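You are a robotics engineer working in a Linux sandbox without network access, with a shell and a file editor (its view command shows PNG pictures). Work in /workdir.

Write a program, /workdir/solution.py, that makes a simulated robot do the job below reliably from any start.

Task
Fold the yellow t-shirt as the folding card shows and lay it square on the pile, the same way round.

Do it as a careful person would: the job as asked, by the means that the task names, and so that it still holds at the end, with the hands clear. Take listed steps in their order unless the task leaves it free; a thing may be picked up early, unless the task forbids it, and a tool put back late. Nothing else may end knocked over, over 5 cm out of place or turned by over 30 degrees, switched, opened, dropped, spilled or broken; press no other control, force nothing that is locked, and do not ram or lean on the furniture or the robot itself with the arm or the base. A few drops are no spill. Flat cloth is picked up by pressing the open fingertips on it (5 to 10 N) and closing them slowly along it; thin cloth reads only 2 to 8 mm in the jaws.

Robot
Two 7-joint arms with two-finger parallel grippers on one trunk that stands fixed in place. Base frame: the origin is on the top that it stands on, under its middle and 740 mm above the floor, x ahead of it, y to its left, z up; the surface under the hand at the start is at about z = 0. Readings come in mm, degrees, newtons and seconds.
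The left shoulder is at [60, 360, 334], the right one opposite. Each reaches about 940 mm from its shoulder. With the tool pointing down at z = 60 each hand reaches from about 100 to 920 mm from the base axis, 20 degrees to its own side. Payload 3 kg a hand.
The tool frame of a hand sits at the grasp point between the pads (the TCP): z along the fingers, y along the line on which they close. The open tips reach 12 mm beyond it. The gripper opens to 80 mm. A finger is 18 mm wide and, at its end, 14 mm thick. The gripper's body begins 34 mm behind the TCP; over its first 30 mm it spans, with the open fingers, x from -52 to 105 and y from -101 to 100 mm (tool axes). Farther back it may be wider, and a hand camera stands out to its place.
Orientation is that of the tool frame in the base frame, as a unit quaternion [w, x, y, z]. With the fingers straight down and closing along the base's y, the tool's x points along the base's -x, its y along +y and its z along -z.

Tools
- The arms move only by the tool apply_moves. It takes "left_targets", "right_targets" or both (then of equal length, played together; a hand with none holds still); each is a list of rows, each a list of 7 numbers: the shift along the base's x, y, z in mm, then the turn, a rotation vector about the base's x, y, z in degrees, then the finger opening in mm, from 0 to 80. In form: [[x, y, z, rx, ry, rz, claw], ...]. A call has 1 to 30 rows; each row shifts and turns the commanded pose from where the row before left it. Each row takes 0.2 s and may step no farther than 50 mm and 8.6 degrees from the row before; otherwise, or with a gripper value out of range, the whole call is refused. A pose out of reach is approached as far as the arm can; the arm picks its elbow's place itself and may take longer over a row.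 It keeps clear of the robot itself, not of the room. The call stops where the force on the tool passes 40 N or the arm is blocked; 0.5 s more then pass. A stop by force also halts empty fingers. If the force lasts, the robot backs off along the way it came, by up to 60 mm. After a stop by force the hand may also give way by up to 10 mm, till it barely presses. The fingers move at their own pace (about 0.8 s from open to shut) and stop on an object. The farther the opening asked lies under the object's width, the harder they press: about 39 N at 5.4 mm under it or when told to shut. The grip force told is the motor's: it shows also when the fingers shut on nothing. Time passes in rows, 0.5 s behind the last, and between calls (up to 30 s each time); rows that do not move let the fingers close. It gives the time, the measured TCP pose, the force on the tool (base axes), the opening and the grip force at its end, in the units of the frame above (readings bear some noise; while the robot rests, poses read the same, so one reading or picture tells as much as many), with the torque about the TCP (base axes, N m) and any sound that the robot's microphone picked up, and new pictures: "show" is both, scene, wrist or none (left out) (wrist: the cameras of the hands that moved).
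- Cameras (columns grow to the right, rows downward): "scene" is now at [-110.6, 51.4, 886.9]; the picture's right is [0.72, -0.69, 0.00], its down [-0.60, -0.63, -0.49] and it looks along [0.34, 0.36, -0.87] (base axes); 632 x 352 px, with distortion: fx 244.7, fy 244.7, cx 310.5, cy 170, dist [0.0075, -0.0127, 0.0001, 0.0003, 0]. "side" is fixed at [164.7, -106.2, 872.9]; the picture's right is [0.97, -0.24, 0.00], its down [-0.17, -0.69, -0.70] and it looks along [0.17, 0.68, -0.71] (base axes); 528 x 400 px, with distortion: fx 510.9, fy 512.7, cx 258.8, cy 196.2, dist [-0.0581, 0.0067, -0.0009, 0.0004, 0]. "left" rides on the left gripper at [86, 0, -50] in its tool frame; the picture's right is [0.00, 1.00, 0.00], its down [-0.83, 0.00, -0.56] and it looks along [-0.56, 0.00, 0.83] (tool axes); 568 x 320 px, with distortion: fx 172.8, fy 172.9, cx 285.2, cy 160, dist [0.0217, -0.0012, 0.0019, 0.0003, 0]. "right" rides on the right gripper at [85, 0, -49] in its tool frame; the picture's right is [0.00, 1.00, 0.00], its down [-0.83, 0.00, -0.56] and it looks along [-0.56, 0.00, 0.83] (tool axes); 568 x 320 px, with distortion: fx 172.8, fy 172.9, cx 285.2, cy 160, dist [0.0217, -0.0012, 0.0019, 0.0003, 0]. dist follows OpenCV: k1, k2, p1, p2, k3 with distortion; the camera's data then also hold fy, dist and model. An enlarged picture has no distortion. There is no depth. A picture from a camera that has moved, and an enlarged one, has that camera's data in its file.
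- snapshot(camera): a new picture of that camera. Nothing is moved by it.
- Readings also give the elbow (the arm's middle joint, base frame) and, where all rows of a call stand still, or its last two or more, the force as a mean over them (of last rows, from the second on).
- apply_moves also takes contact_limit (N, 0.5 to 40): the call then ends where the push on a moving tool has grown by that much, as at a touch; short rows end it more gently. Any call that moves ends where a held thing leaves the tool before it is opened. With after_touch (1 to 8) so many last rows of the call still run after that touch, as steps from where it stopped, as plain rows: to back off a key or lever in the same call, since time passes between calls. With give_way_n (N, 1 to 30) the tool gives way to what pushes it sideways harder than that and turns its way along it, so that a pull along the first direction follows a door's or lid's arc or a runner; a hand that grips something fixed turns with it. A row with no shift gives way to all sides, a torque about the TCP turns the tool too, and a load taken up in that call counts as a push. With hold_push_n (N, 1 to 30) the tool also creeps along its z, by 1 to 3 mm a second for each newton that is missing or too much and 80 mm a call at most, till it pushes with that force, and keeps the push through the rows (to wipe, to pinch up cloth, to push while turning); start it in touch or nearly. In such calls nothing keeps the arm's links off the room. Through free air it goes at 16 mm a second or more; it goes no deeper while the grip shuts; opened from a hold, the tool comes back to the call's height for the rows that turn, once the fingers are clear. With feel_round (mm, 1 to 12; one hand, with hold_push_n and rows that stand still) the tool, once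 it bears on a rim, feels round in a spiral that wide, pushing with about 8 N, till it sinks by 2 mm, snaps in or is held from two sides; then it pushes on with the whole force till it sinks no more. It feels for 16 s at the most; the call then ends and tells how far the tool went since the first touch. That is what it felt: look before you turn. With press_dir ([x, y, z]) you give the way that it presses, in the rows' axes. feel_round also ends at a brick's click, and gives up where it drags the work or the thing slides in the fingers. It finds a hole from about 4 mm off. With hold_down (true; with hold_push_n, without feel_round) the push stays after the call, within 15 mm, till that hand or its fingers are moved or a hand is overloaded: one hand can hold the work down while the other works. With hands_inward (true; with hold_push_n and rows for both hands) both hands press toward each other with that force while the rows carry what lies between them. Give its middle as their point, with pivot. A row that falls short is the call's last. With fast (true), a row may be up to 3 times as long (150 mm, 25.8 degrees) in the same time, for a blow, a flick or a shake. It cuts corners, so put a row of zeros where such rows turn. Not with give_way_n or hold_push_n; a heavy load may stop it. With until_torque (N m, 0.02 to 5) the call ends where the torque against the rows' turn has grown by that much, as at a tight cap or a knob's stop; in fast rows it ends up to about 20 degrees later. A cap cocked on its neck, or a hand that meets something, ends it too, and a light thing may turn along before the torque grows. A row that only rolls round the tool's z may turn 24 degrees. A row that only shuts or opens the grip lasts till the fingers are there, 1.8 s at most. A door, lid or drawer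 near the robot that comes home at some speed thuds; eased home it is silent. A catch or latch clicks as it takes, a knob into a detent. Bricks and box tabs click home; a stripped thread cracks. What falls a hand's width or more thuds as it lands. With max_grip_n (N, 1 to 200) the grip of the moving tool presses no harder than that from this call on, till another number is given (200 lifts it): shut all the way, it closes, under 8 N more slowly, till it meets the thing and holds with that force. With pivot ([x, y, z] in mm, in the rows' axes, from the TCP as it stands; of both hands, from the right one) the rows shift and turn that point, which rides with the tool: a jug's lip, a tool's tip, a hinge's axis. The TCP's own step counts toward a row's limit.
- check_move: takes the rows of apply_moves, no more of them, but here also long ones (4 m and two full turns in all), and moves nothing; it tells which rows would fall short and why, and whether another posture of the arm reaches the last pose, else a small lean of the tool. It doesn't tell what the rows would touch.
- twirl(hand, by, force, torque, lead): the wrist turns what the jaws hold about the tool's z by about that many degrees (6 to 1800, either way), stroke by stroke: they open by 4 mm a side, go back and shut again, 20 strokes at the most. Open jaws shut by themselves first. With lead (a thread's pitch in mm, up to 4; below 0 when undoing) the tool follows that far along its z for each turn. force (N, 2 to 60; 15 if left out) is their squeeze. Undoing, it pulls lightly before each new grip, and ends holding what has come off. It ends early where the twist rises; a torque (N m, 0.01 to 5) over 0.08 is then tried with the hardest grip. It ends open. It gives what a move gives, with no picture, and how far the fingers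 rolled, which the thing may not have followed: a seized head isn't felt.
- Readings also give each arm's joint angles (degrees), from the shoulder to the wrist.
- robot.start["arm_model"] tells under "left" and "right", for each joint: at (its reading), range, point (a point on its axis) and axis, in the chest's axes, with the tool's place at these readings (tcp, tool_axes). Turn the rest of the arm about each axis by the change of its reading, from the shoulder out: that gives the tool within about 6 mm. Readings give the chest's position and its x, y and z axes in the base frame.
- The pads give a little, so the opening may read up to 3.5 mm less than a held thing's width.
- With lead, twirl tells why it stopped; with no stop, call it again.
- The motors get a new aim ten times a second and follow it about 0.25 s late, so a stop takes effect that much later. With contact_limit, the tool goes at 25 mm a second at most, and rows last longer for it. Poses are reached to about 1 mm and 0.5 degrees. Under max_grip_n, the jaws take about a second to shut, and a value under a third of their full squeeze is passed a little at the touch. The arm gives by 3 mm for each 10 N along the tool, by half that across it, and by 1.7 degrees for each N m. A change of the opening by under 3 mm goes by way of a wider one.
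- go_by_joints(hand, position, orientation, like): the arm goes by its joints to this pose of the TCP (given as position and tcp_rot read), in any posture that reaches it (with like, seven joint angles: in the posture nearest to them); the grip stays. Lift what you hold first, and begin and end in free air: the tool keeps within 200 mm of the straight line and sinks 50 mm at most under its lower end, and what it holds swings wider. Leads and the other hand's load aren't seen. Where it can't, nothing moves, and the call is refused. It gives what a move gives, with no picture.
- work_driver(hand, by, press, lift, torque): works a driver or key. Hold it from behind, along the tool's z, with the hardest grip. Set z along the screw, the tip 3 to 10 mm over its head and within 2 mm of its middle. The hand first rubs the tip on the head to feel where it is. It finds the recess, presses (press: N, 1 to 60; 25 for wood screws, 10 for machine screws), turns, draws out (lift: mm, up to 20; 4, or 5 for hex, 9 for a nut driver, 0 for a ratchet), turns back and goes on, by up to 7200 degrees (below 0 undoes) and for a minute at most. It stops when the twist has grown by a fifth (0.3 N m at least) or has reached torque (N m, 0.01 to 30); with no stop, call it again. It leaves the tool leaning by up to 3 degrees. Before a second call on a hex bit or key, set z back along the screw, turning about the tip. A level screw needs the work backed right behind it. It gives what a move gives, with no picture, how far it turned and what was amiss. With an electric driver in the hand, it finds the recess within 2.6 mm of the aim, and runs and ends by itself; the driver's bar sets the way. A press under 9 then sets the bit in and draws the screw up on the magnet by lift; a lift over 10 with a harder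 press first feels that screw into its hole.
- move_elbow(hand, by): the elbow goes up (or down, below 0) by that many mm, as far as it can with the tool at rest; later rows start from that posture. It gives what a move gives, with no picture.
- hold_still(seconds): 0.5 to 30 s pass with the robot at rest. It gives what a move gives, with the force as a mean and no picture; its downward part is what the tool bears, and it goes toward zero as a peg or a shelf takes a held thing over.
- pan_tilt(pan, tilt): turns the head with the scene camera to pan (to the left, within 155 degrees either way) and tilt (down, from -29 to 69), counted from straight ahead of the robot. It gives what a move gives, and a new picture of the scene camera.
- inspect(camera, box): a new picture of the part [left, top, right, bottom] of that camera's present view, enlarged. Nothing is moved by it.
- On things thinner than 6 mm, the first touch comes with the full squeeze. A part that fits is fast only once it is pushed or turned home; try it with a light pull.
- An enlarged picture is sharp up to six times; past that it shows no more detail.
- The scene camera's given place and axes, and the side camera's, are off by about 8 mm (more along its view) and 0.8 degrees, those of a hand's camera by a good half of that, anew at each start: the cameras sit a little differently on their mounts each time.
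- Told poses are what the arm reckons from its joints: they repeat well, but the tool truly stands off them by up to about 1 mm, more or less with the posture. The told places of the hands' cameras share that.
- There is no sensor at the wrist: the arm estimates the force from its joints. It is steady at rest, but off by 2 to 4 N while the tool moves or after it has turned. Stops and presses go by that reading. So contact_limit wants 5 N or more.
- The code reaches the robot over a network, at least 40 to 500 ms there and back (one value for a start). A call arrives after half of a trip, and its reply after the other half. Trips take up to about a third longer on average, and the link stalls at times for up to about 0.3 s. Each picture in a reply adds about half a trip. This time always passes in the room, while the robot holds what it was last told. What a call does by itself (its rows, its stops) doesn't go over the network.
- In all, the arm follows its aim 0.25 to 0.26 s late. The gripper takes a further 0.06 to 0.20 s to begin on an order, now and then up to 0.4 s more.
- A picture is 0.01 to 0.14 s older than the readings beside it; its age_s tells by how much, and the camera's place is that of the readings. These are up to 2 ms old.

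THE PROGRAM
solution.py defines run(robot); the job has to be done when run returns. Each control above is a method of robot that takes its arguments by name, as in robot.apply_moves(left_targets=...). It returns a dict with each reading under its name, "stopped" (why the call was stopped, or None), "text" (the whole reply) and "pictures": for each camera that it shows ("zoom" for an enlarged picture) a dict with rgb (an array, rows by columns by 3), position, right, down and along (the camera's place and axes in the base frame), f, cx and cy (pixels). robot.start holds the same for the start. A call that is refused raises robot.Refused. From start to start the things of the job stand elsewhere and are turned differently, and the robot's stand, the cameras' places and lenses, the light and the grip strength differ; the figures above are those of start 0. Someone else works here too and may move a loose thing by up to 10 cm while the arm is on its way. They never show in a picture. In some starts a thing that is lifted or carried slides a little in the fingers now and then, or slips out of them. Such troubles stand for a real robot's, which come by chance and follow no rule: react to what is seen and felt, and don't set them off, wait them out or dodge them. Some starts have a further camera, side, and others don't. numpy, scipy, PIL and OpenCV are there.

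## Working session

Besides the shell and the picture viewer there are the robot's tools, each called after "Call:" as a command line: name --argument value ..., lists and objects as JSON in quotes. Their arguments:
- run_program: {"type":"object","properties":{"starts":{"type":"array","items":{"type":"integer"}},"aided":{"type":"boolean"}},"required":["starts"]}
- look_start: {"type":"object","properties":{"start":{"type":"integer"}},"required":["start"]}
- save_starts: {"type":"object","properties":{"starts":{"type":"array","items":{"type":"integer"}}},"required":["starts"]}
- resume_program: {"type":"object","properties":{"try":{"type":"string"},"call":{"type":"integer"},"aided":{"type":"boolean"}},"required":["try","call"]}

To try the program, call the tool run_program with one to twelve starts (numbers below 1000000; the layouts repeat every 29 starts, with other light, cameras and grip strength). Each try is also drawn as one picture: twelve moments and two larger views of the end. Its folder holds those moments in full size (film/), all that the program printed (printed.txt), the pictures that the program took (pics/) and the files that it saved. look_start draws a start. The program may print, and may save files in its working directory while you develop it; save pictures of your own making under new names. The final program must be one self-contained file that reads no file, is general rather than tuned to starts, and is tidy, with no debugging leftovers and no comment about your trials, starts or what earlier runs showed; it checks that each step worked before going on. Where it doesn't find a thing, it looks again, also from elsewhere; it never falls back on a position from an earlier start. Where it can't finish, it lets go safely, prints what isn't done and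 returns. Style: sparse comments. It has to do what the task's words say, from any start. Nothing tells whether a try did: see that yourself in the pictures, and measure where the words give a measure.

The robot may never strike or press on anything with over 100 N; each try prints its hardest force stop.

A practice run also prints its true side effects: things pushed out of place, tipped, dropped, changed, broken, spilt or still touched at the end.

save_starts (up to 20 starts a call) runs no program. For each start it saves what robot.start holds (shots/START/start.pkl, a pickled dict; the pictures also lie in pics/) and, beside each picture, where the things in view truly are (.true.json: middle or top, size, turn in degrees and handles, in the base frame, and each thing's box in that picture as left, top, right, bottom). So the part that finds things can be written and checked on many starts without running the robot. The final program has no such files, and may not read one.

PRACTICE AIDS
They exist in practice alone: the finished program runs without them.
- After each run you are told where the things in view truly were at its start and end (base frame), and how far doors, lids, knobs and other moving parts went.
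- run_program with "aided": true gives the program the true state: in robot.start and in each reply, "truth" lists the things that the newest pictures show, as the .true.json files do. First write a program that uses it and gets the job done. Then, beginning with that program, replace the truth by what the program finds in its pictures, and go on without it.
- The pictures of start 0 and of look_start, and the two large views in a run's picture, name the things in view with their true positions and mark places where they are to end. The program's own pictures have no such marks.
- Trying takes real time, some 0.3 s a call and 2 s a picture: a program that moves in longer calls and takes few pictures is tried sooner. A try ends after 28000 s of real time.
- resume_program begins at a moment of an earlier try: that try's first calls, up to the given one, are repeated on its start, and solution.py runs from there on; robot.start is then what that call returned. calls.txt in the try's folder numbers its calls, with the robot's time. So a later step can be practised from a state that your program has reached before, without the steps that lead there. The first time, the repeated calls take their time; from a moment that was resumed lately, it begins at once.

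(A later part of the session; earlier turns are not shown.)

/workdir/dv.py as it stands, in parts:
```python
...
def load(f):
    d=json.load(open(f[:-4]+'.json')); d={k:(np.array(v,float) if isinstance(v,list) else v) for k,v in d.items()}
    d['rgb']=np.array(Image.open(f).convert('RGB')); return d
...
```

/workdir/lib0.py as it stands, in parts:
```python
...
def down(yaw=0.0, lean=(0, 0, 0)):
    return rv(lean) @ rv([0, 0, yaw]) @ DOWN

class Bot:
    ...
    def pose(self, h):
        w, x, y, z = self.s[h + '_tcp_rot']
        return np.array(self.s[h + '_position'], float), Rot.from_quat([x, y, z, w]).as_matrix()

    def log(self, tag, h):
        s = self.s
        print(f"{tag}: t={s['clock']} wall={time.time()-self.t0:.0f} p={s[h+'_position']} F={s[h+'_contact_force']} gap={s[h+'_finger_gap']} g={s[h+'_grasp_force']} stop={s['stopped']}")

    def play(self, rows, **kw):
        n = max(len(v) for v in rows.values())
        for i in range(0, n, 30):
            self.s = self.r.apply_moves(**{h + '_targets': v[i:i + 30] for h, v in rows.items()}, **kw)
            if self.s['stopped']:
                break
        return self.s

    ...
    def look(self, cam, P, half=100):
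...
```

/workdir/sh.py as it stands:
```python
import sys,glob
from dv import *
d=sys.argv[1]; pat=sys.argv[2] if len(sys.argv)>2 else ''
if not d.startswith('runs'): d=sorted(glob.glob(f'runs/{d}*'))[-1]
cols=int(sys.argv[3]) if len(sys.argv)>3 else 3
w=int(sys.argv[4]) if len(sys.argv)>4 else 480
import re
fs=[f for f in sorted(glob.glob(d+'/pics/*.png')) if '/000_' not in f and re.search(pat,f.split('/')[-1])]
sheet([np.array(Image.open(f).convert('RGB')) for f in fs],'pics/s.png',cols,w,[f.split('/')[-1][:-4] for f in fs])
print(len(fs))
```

Call:
run_program --starts '[3,26]'

```text
start 3: the program ran to its end; ended at 29 s after 18 calls; force stops 0; side effects: none; picture: runs/007_start3/film.png
truly, at the start (base frame, mm): yellow t-shirt middle [436.0, -100.0, 2.0], its own corners (two of the hem, then the upper outer ends) [[193.0, 50.0, 2.0], [217.0, -282.0, 2.0], [568.0, -343.0, 3.0], [533.0, 160.0, 3.0]], the middle of its top edge [639.0, -85.0, 2.0], 100% lying open; folding card middle [657.0, 332.0, 107.0], turned -94.0 degrees; small wire guard middle [350.0, -510.0, 77.0], turned -90.0 degrees; spinner nut middle [350.0, -510.0, 61.0], turned -90.0 degrees; black thumb nut middle [264.0, -424.0, 70.0], turned -90.0 degrees; cracked propeller middle [350.0, -510.0, 40.0], turned -70.0 degrees; exhaust fan middle [350.0, -510.0, 37.0], turned -90.0 degrees; black thumb nut middle [436.0, -596.0, 70.0], turned -90.0 degrees; leaflet middle [689.0, -600.0, 133.0], turned -90.0 degrees; folded red t-shirt middle [273.0, 223.0, 31.0], turned -96.0 degrees
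truly, at the end (base frame, mm): yellow t-shirt middle [382.0, -119.0, 7.0], its own corners (two of the hem, then the upper outer ends) [[197.0, 50.0, 2.0], [221.0, -283.0, 2.0], [407.0, -320.0, 11.0], [568.0, 13.0, 8.0]], the middle of its top edge [411.0, -181.0, 20.0], 68% lying open; small wire guard middle [350.0, -510.0, 77.0], turned -90.0 degrees; spinner nut middle [350.0, -510.0, 61.0], turned -90.0 degrees; black thumb nut middle [436.0, -596.0, 70.0], turned -90.0 degrees; cracked propeller middle [350.0, -510.0, 40.0], turned -70.0 degrees; leaflet middle [689.0, -600.0, 133.0], turned -90.0 degrees; exhaust fan middle [350.0, -510.0, 37.0], turned -90.0 degrees; black thumb nut middle [264.0, -424.0, 70.0], turned -90.0 degrees; folded red t-shirt middle [273.0, 223.0, 31.0], turned -96.0 degrees; folded blue t-shirt middle [283.0, 221.0, 10.0], turned -98.0 degrees; folding card middle [657.0, 332.0, 107.0], turned -94.0 degrees
above: t=4.4 wall=3 p=[604.9, -88.1, 59.6] F=[1.1, 0.4, 0.6] gap=79.9 g=0.0 stop=None
above: t=7.6 wall=6 p=[619.0, -86.7, 50.6] F=[0.3, -1.4, -4.5] gap=79.9 g=0.0 stop=None
touch: t=16.4 wall=18 p=[618.9, -182.1, 14.8] F=[1.4, -1.6, 2.0] gap=23.8 g=0.0 stop=stopped in row 1 (right hand): the force on the tool changed by as much as was asked; the commanded pose now lies on the row's line, as far along as the tool got
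press: t=17.4 wall=24 p=[619.3, -182.0, 14.4] F=[-1.8, -1.6, 6.4] gap=23.8 g=0.0 stop=None
shut: t=19.1 wall=35 p=[619.5, -181.7, 14.6] F=[-1.4, -1.9, 7.3] gap=1.9 g=12.3 stop=None
down: t=23.1 wall=54 p=[320.5, -203.1, 26.5] F=[1.6, -0.4, -0.7] gap=1.6 g=12.2 stop=None
away: t=26.2 wall=66 p=[455.0, -97.6, 130.3] F=[-0.7, -0.3, 0.5] gap=39.7 g=0.1 stop=None

start 26: the program ran to its end; ended at 32 s after 18 calls; force stops 0; side effects: none; picture: runs/007_start26/film.png
truly, at the start (base frame, mm): yellow t-shirt middle [436.0, -99.0, 2.0], its own corners (two of the hem, then the upper outer ends) [[193.0, 50.0, 2.0], [217.0, -282.0, 2.0], [568.0, -343.0, 3.0], [533.0, 160.0, 3.0]], the middle of its top edge [639.0, -85.0, 2.0], 100% lying open; black thumb nut middle [436.0, -596.0, 70.0], turned -90.0 degrees; small wire guard middle [350.0, -510.0, 77.0], turned -90.0 degrees; spinner nut middle [350.0, -510.0, 61.0], turned -90.0 degrees; leaflet middle [689.0, -600.0, 133.0], turned -90.0 degrees; folding card middle [638.0, 337.0, 107.0], turned -95.0 degrees; cracked propeller middle [350.0, -510.0, 40.0], turned -70.0 degrees; exhaust fan middle [350.0, -510.0, 37.0], turned -90.0 degrees; black thumb nut middle [264.0, -424.0, 70.0], turned -90.0 degrees; scrap tray middle [472.0, -750.0, 13.0], turned -90.0 degrees
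truly, at the end (base frame, mm): yellow t-shirt middle [380.0, -126.0, 9.0], its own corners (two of the hem, then the upper outer ends) [[198.0, 51.0, 2.0], [218.0, -281.0, 2.0], [435.0, -280.0, 4.0], [565.0, -1.0, 6.0]], the middle of its top edge [406.0, -184.0, 22.0], 65% lying open; small wire guard middle [350.0, -510.0, 77.0], turned -90.0 degrees; spinner nut middle [350.0, -510.0, 61.0], turned -90.0 degrees; black thumb nut middle [436.0, -596.0, 70.0], turned -90.0 degrees; cracked propeller middle [350.0, -510.0, 40.0], turned -70.0 degrees; leaflet middle [689.0, -600.0, 133.0], turned -90.0 degrees; exhaust fan middle [350.0, -510.0, 37.0], turned -90.0 degrees; folded red t-shirt middle [284.0, 239.0, 31.0], turned -101.0 degrees; black thumb nut middle [264.0, -424.0, 70.0], turned -90.0 degrees; folded blue t-shirt middle [294.0, 237.0, 10.0], turned -103.0 degrees; folding card middle [638.0, 337.0, 107.0], turned -95.0 degrees
above: t=5.4 wall=5 p=[604.0, -88.3, 60.0] F=[-1.1, -0.7, 0.0] gap=80.2 g=0.0 stop=None
above: t=8.8 wall=8 p=[618.1, -86.0, 50.8] F=[-5.3, -4.7, 2.9] gap=80.2 g=0.0 stop=None
touch: t=18.9 wall=21 p=[618.6, -180.6, 14.9] F=[1.2, 0.9, 1.9] gap=23.6 g=0.2 stop=stopped in row 1 (right hand): the force on the tool changed by as much as was asked; the commanded pose now lies on the row's line, as far along as the tool got
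press: t=19.9 wall=28 p=[618.8, -180.5, 14.6] F=[-0.5, 0.7, 6.2] gap=23.6 g=0.0 stop=None
shut: t=21.9 wall=40 p=[619.2, -180.6, 14.8] F=[0.2, 0.2, 6.2] gap=1.5 g=38.8 stop=None
down: t=26.0 wall=59 p=[321.0, -203.1, 26.6] F=[0.0, -0.4, 1.4] gap=1.5 g=37.6 stop=None
away: t=29.4 wall=72 p=[454.4, -97.7, 130.1] F=[0.2, 0.5, -0.8] gap=39.5 g=0.0 stop=None
```

```bash
cd /workdir; ls runs; python3 sh.py 007 'zoom|right' 3 500
```

```text
002_start1
005_start3
006_start3
007_start26
007_start3
12
```

View /workdir/pics/s.png

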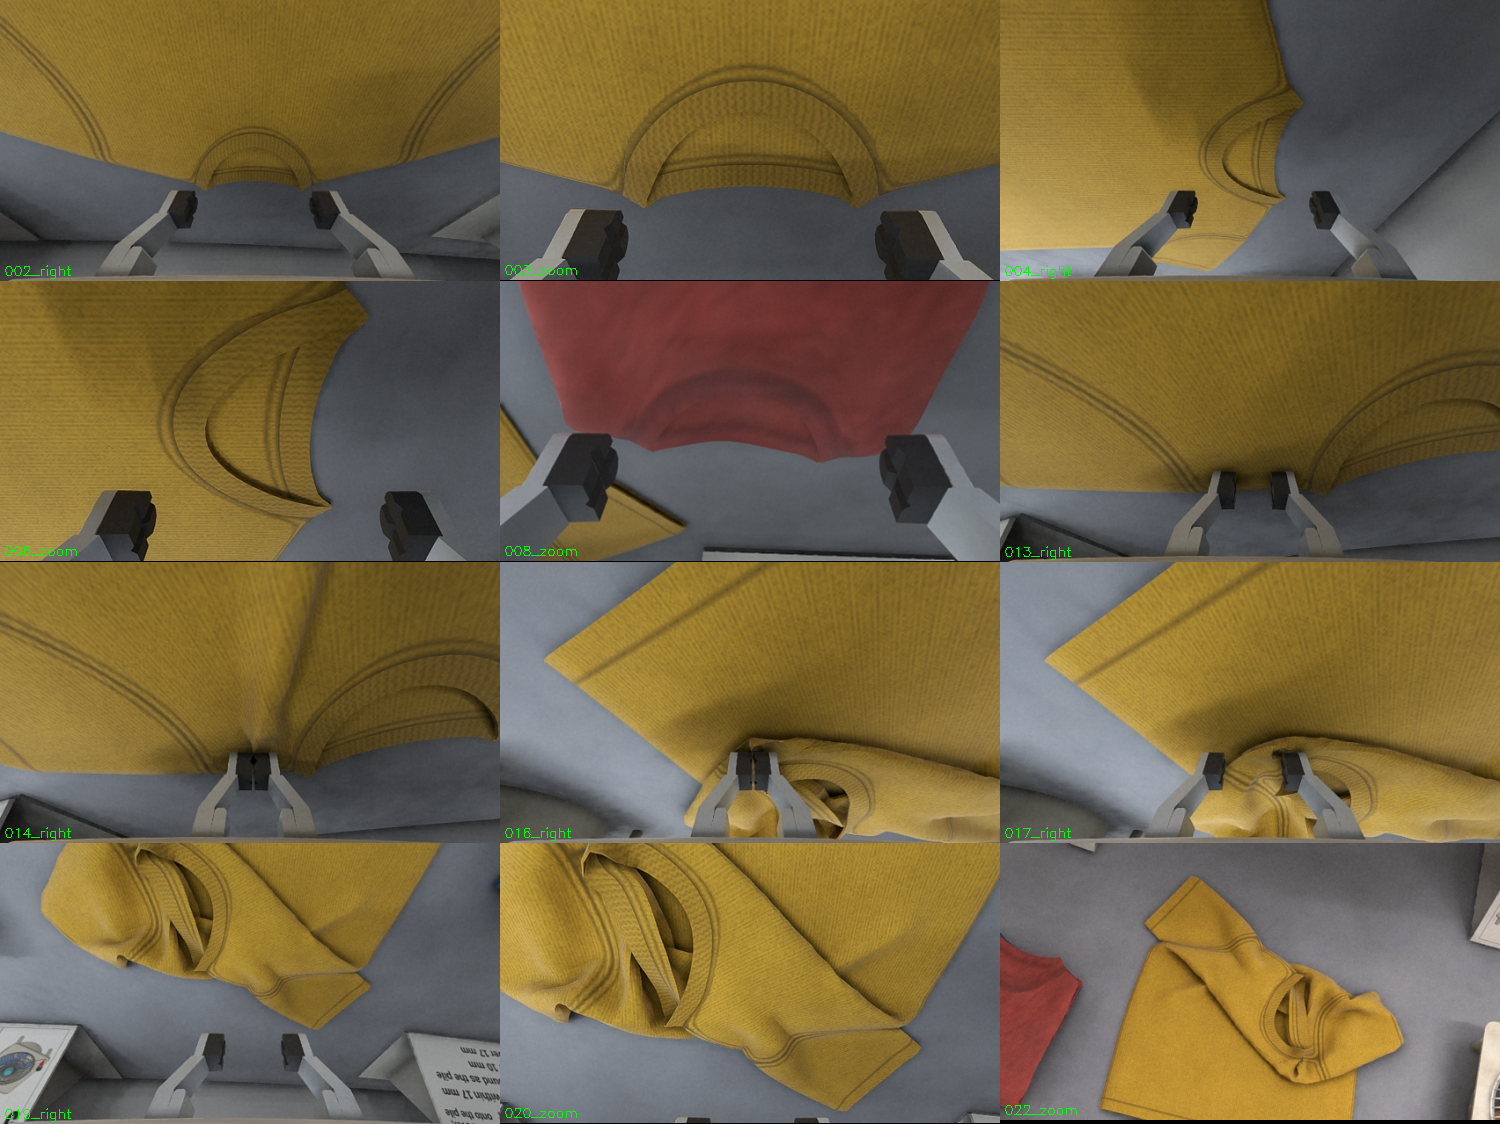

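```bash
cd /workdir; cat >> lib0.py <<'E'

    def both(self, segs, step=30.0, turn=8.0, **kw):
        """segs: list of {hand: (p, R or None)}"""
        hands = list(segs[0])
        cur = {h: self.pose(h) for h in hands}
        rows = {h: [] for h in hands}
        for seg in segs:
            d = {}
            for h in hands:
                p, R = cur[h]
                q, Q = seg[h]
                q = np.asarray(q, float)
                Q = R if Q is None else Q
                d[h] = (q - p, Rot.from_matrix(Q @ R.T).as_rotvec(degrees=True))
                cur[h] = (q, Q)
            n = int(max(1, *[np.ceil(np.linalg.norm(v[0]) / step) for v in d.values()], *[np.ceil(np.linalg.norm(v[1]) / turn) for v in d.values()]))
            for h in hands:
                rows[h] += [[*map(float, d[h][0] / n), *map(float, d[h][1] / n), float(self.gap[h])]] * n
        return self.play(rows, **kw)

    def grips(self, hands, gaps, **kw):
        for h in hands:
            self.gap[h] = gaps[-1]
        return self.play({h: [[0, 0, 0, 0, 0, 0, float(g)] for g in gaps] for h in hands}, **kw)
E
python3 - <<'E'
import pickle,json
ids={}
for i in range(29):
    s=pickle.load(open(f'/workdir/shots/{i}/start.pkl','rb'))
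    ids[str(s['left_position'])]=i
open('/workdir/ids.py','w').write('\nIDS = '+json.dumps(ids)+'\ndef start_id(robot):\n    return IDS.get(str(robot.start["left_position"]), -1)\n')
E
cat > e3.py <<'E'

VAR = {2: (105, 'par', 22, 9), 5: (135, 'par', 22, 9), 8: (170, 'par', 22, 9), 10: (135, 'par', 16, 9),
       11: (105, 'perp', 22, 6), 12: (135, 'perp', 22, 6), 13: (170, 'perp', 22, 6), 15: (135, 'perp', 30, -4),
       16: (200, 'perp', 30, -4), 22: (135, 'perp', 40, -10), 23: (200, 'par', 22, 9), 24: (235, 'par', 22, 9)}
def run(robot):
    b = Bot(robot)
    v, mode, gap, ins = VAR[start_id(robot)]
    O = np.array([205., -16, 0]); a = np.radians(4.1)
    U = np.array([np.cos(a), np.sin(a), 0]); V = np.array([-np.sin(a), np.cos(a), 0])
    W = lambda u, v, z: O + u * U + v * V + [0, 0, z]
    ut = np.interp(v, [66, 140, 252], [440, 411, 346]); sl = 22 if v < 140 else 30
    H = ('left', 'right'); S = {'left': 1, 'right': -1}
    d = ins if mode == 'par' else ins + gap / 2
    gu, gv = ut - d * np.cos(np.radians(sl)), v - d * np.sin(np.radians(sl))
    R = {h: down(4 + S[h] * (sl if mode == 'par' else sl - 90)) for h in H}
    for h in H: b.gap[h] = gap
    b.both([{h: (W(gu - 40, S[h] * gv, 260), R[h]) for h in H}, {h: (W(gu, S[h] * gv, 100), R[h]) for h in H}, {h: (W(gu, S[h] * gv, 17), R[h]) for h in H}], step=45)
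    b.grips(H, [gap] * 3, hold_push_n=7, show='wrist'); [b.log('press', h) for h in H]
    b.grips(H, [gap * .6, gap * .3, 0], hold_push_n=7, show='wrist'); [b.log('shut', h) for h in H]
    R2 = {h: down(0 if mode == 'par' else -90 * S[h]) for h in H}
    P = lambda x, z, RR=None: {h: ([x, -20 + S[h] * (gv - 3), z], RR[h] if RR else None) for h in H}
    b.both([P(600, 80), P(600, 250, R2), P(640, 440), P(670, 440)], step=30); [b.log('hang', h) for h in H]
    b.look('side', [650, 0, 220], 280)
    b.both([P(640, 400), P(560, 310), P(420, 160), P(320, 60), P(280, 22)], step=25, show='wrist'); [b.log('laid', h) for h in H]
    b.grips(H, [30, 30], show='wrist')
    b.both([P(270, 80), {'left': ([330, 60, 400], down(0, [0, 25, 0])), 'right': ([400, -330, 330], down(0))}], step=45, show='both')
E
cat lib0.py ids.py e3.py > solution.py
```

```text
(no output)
```

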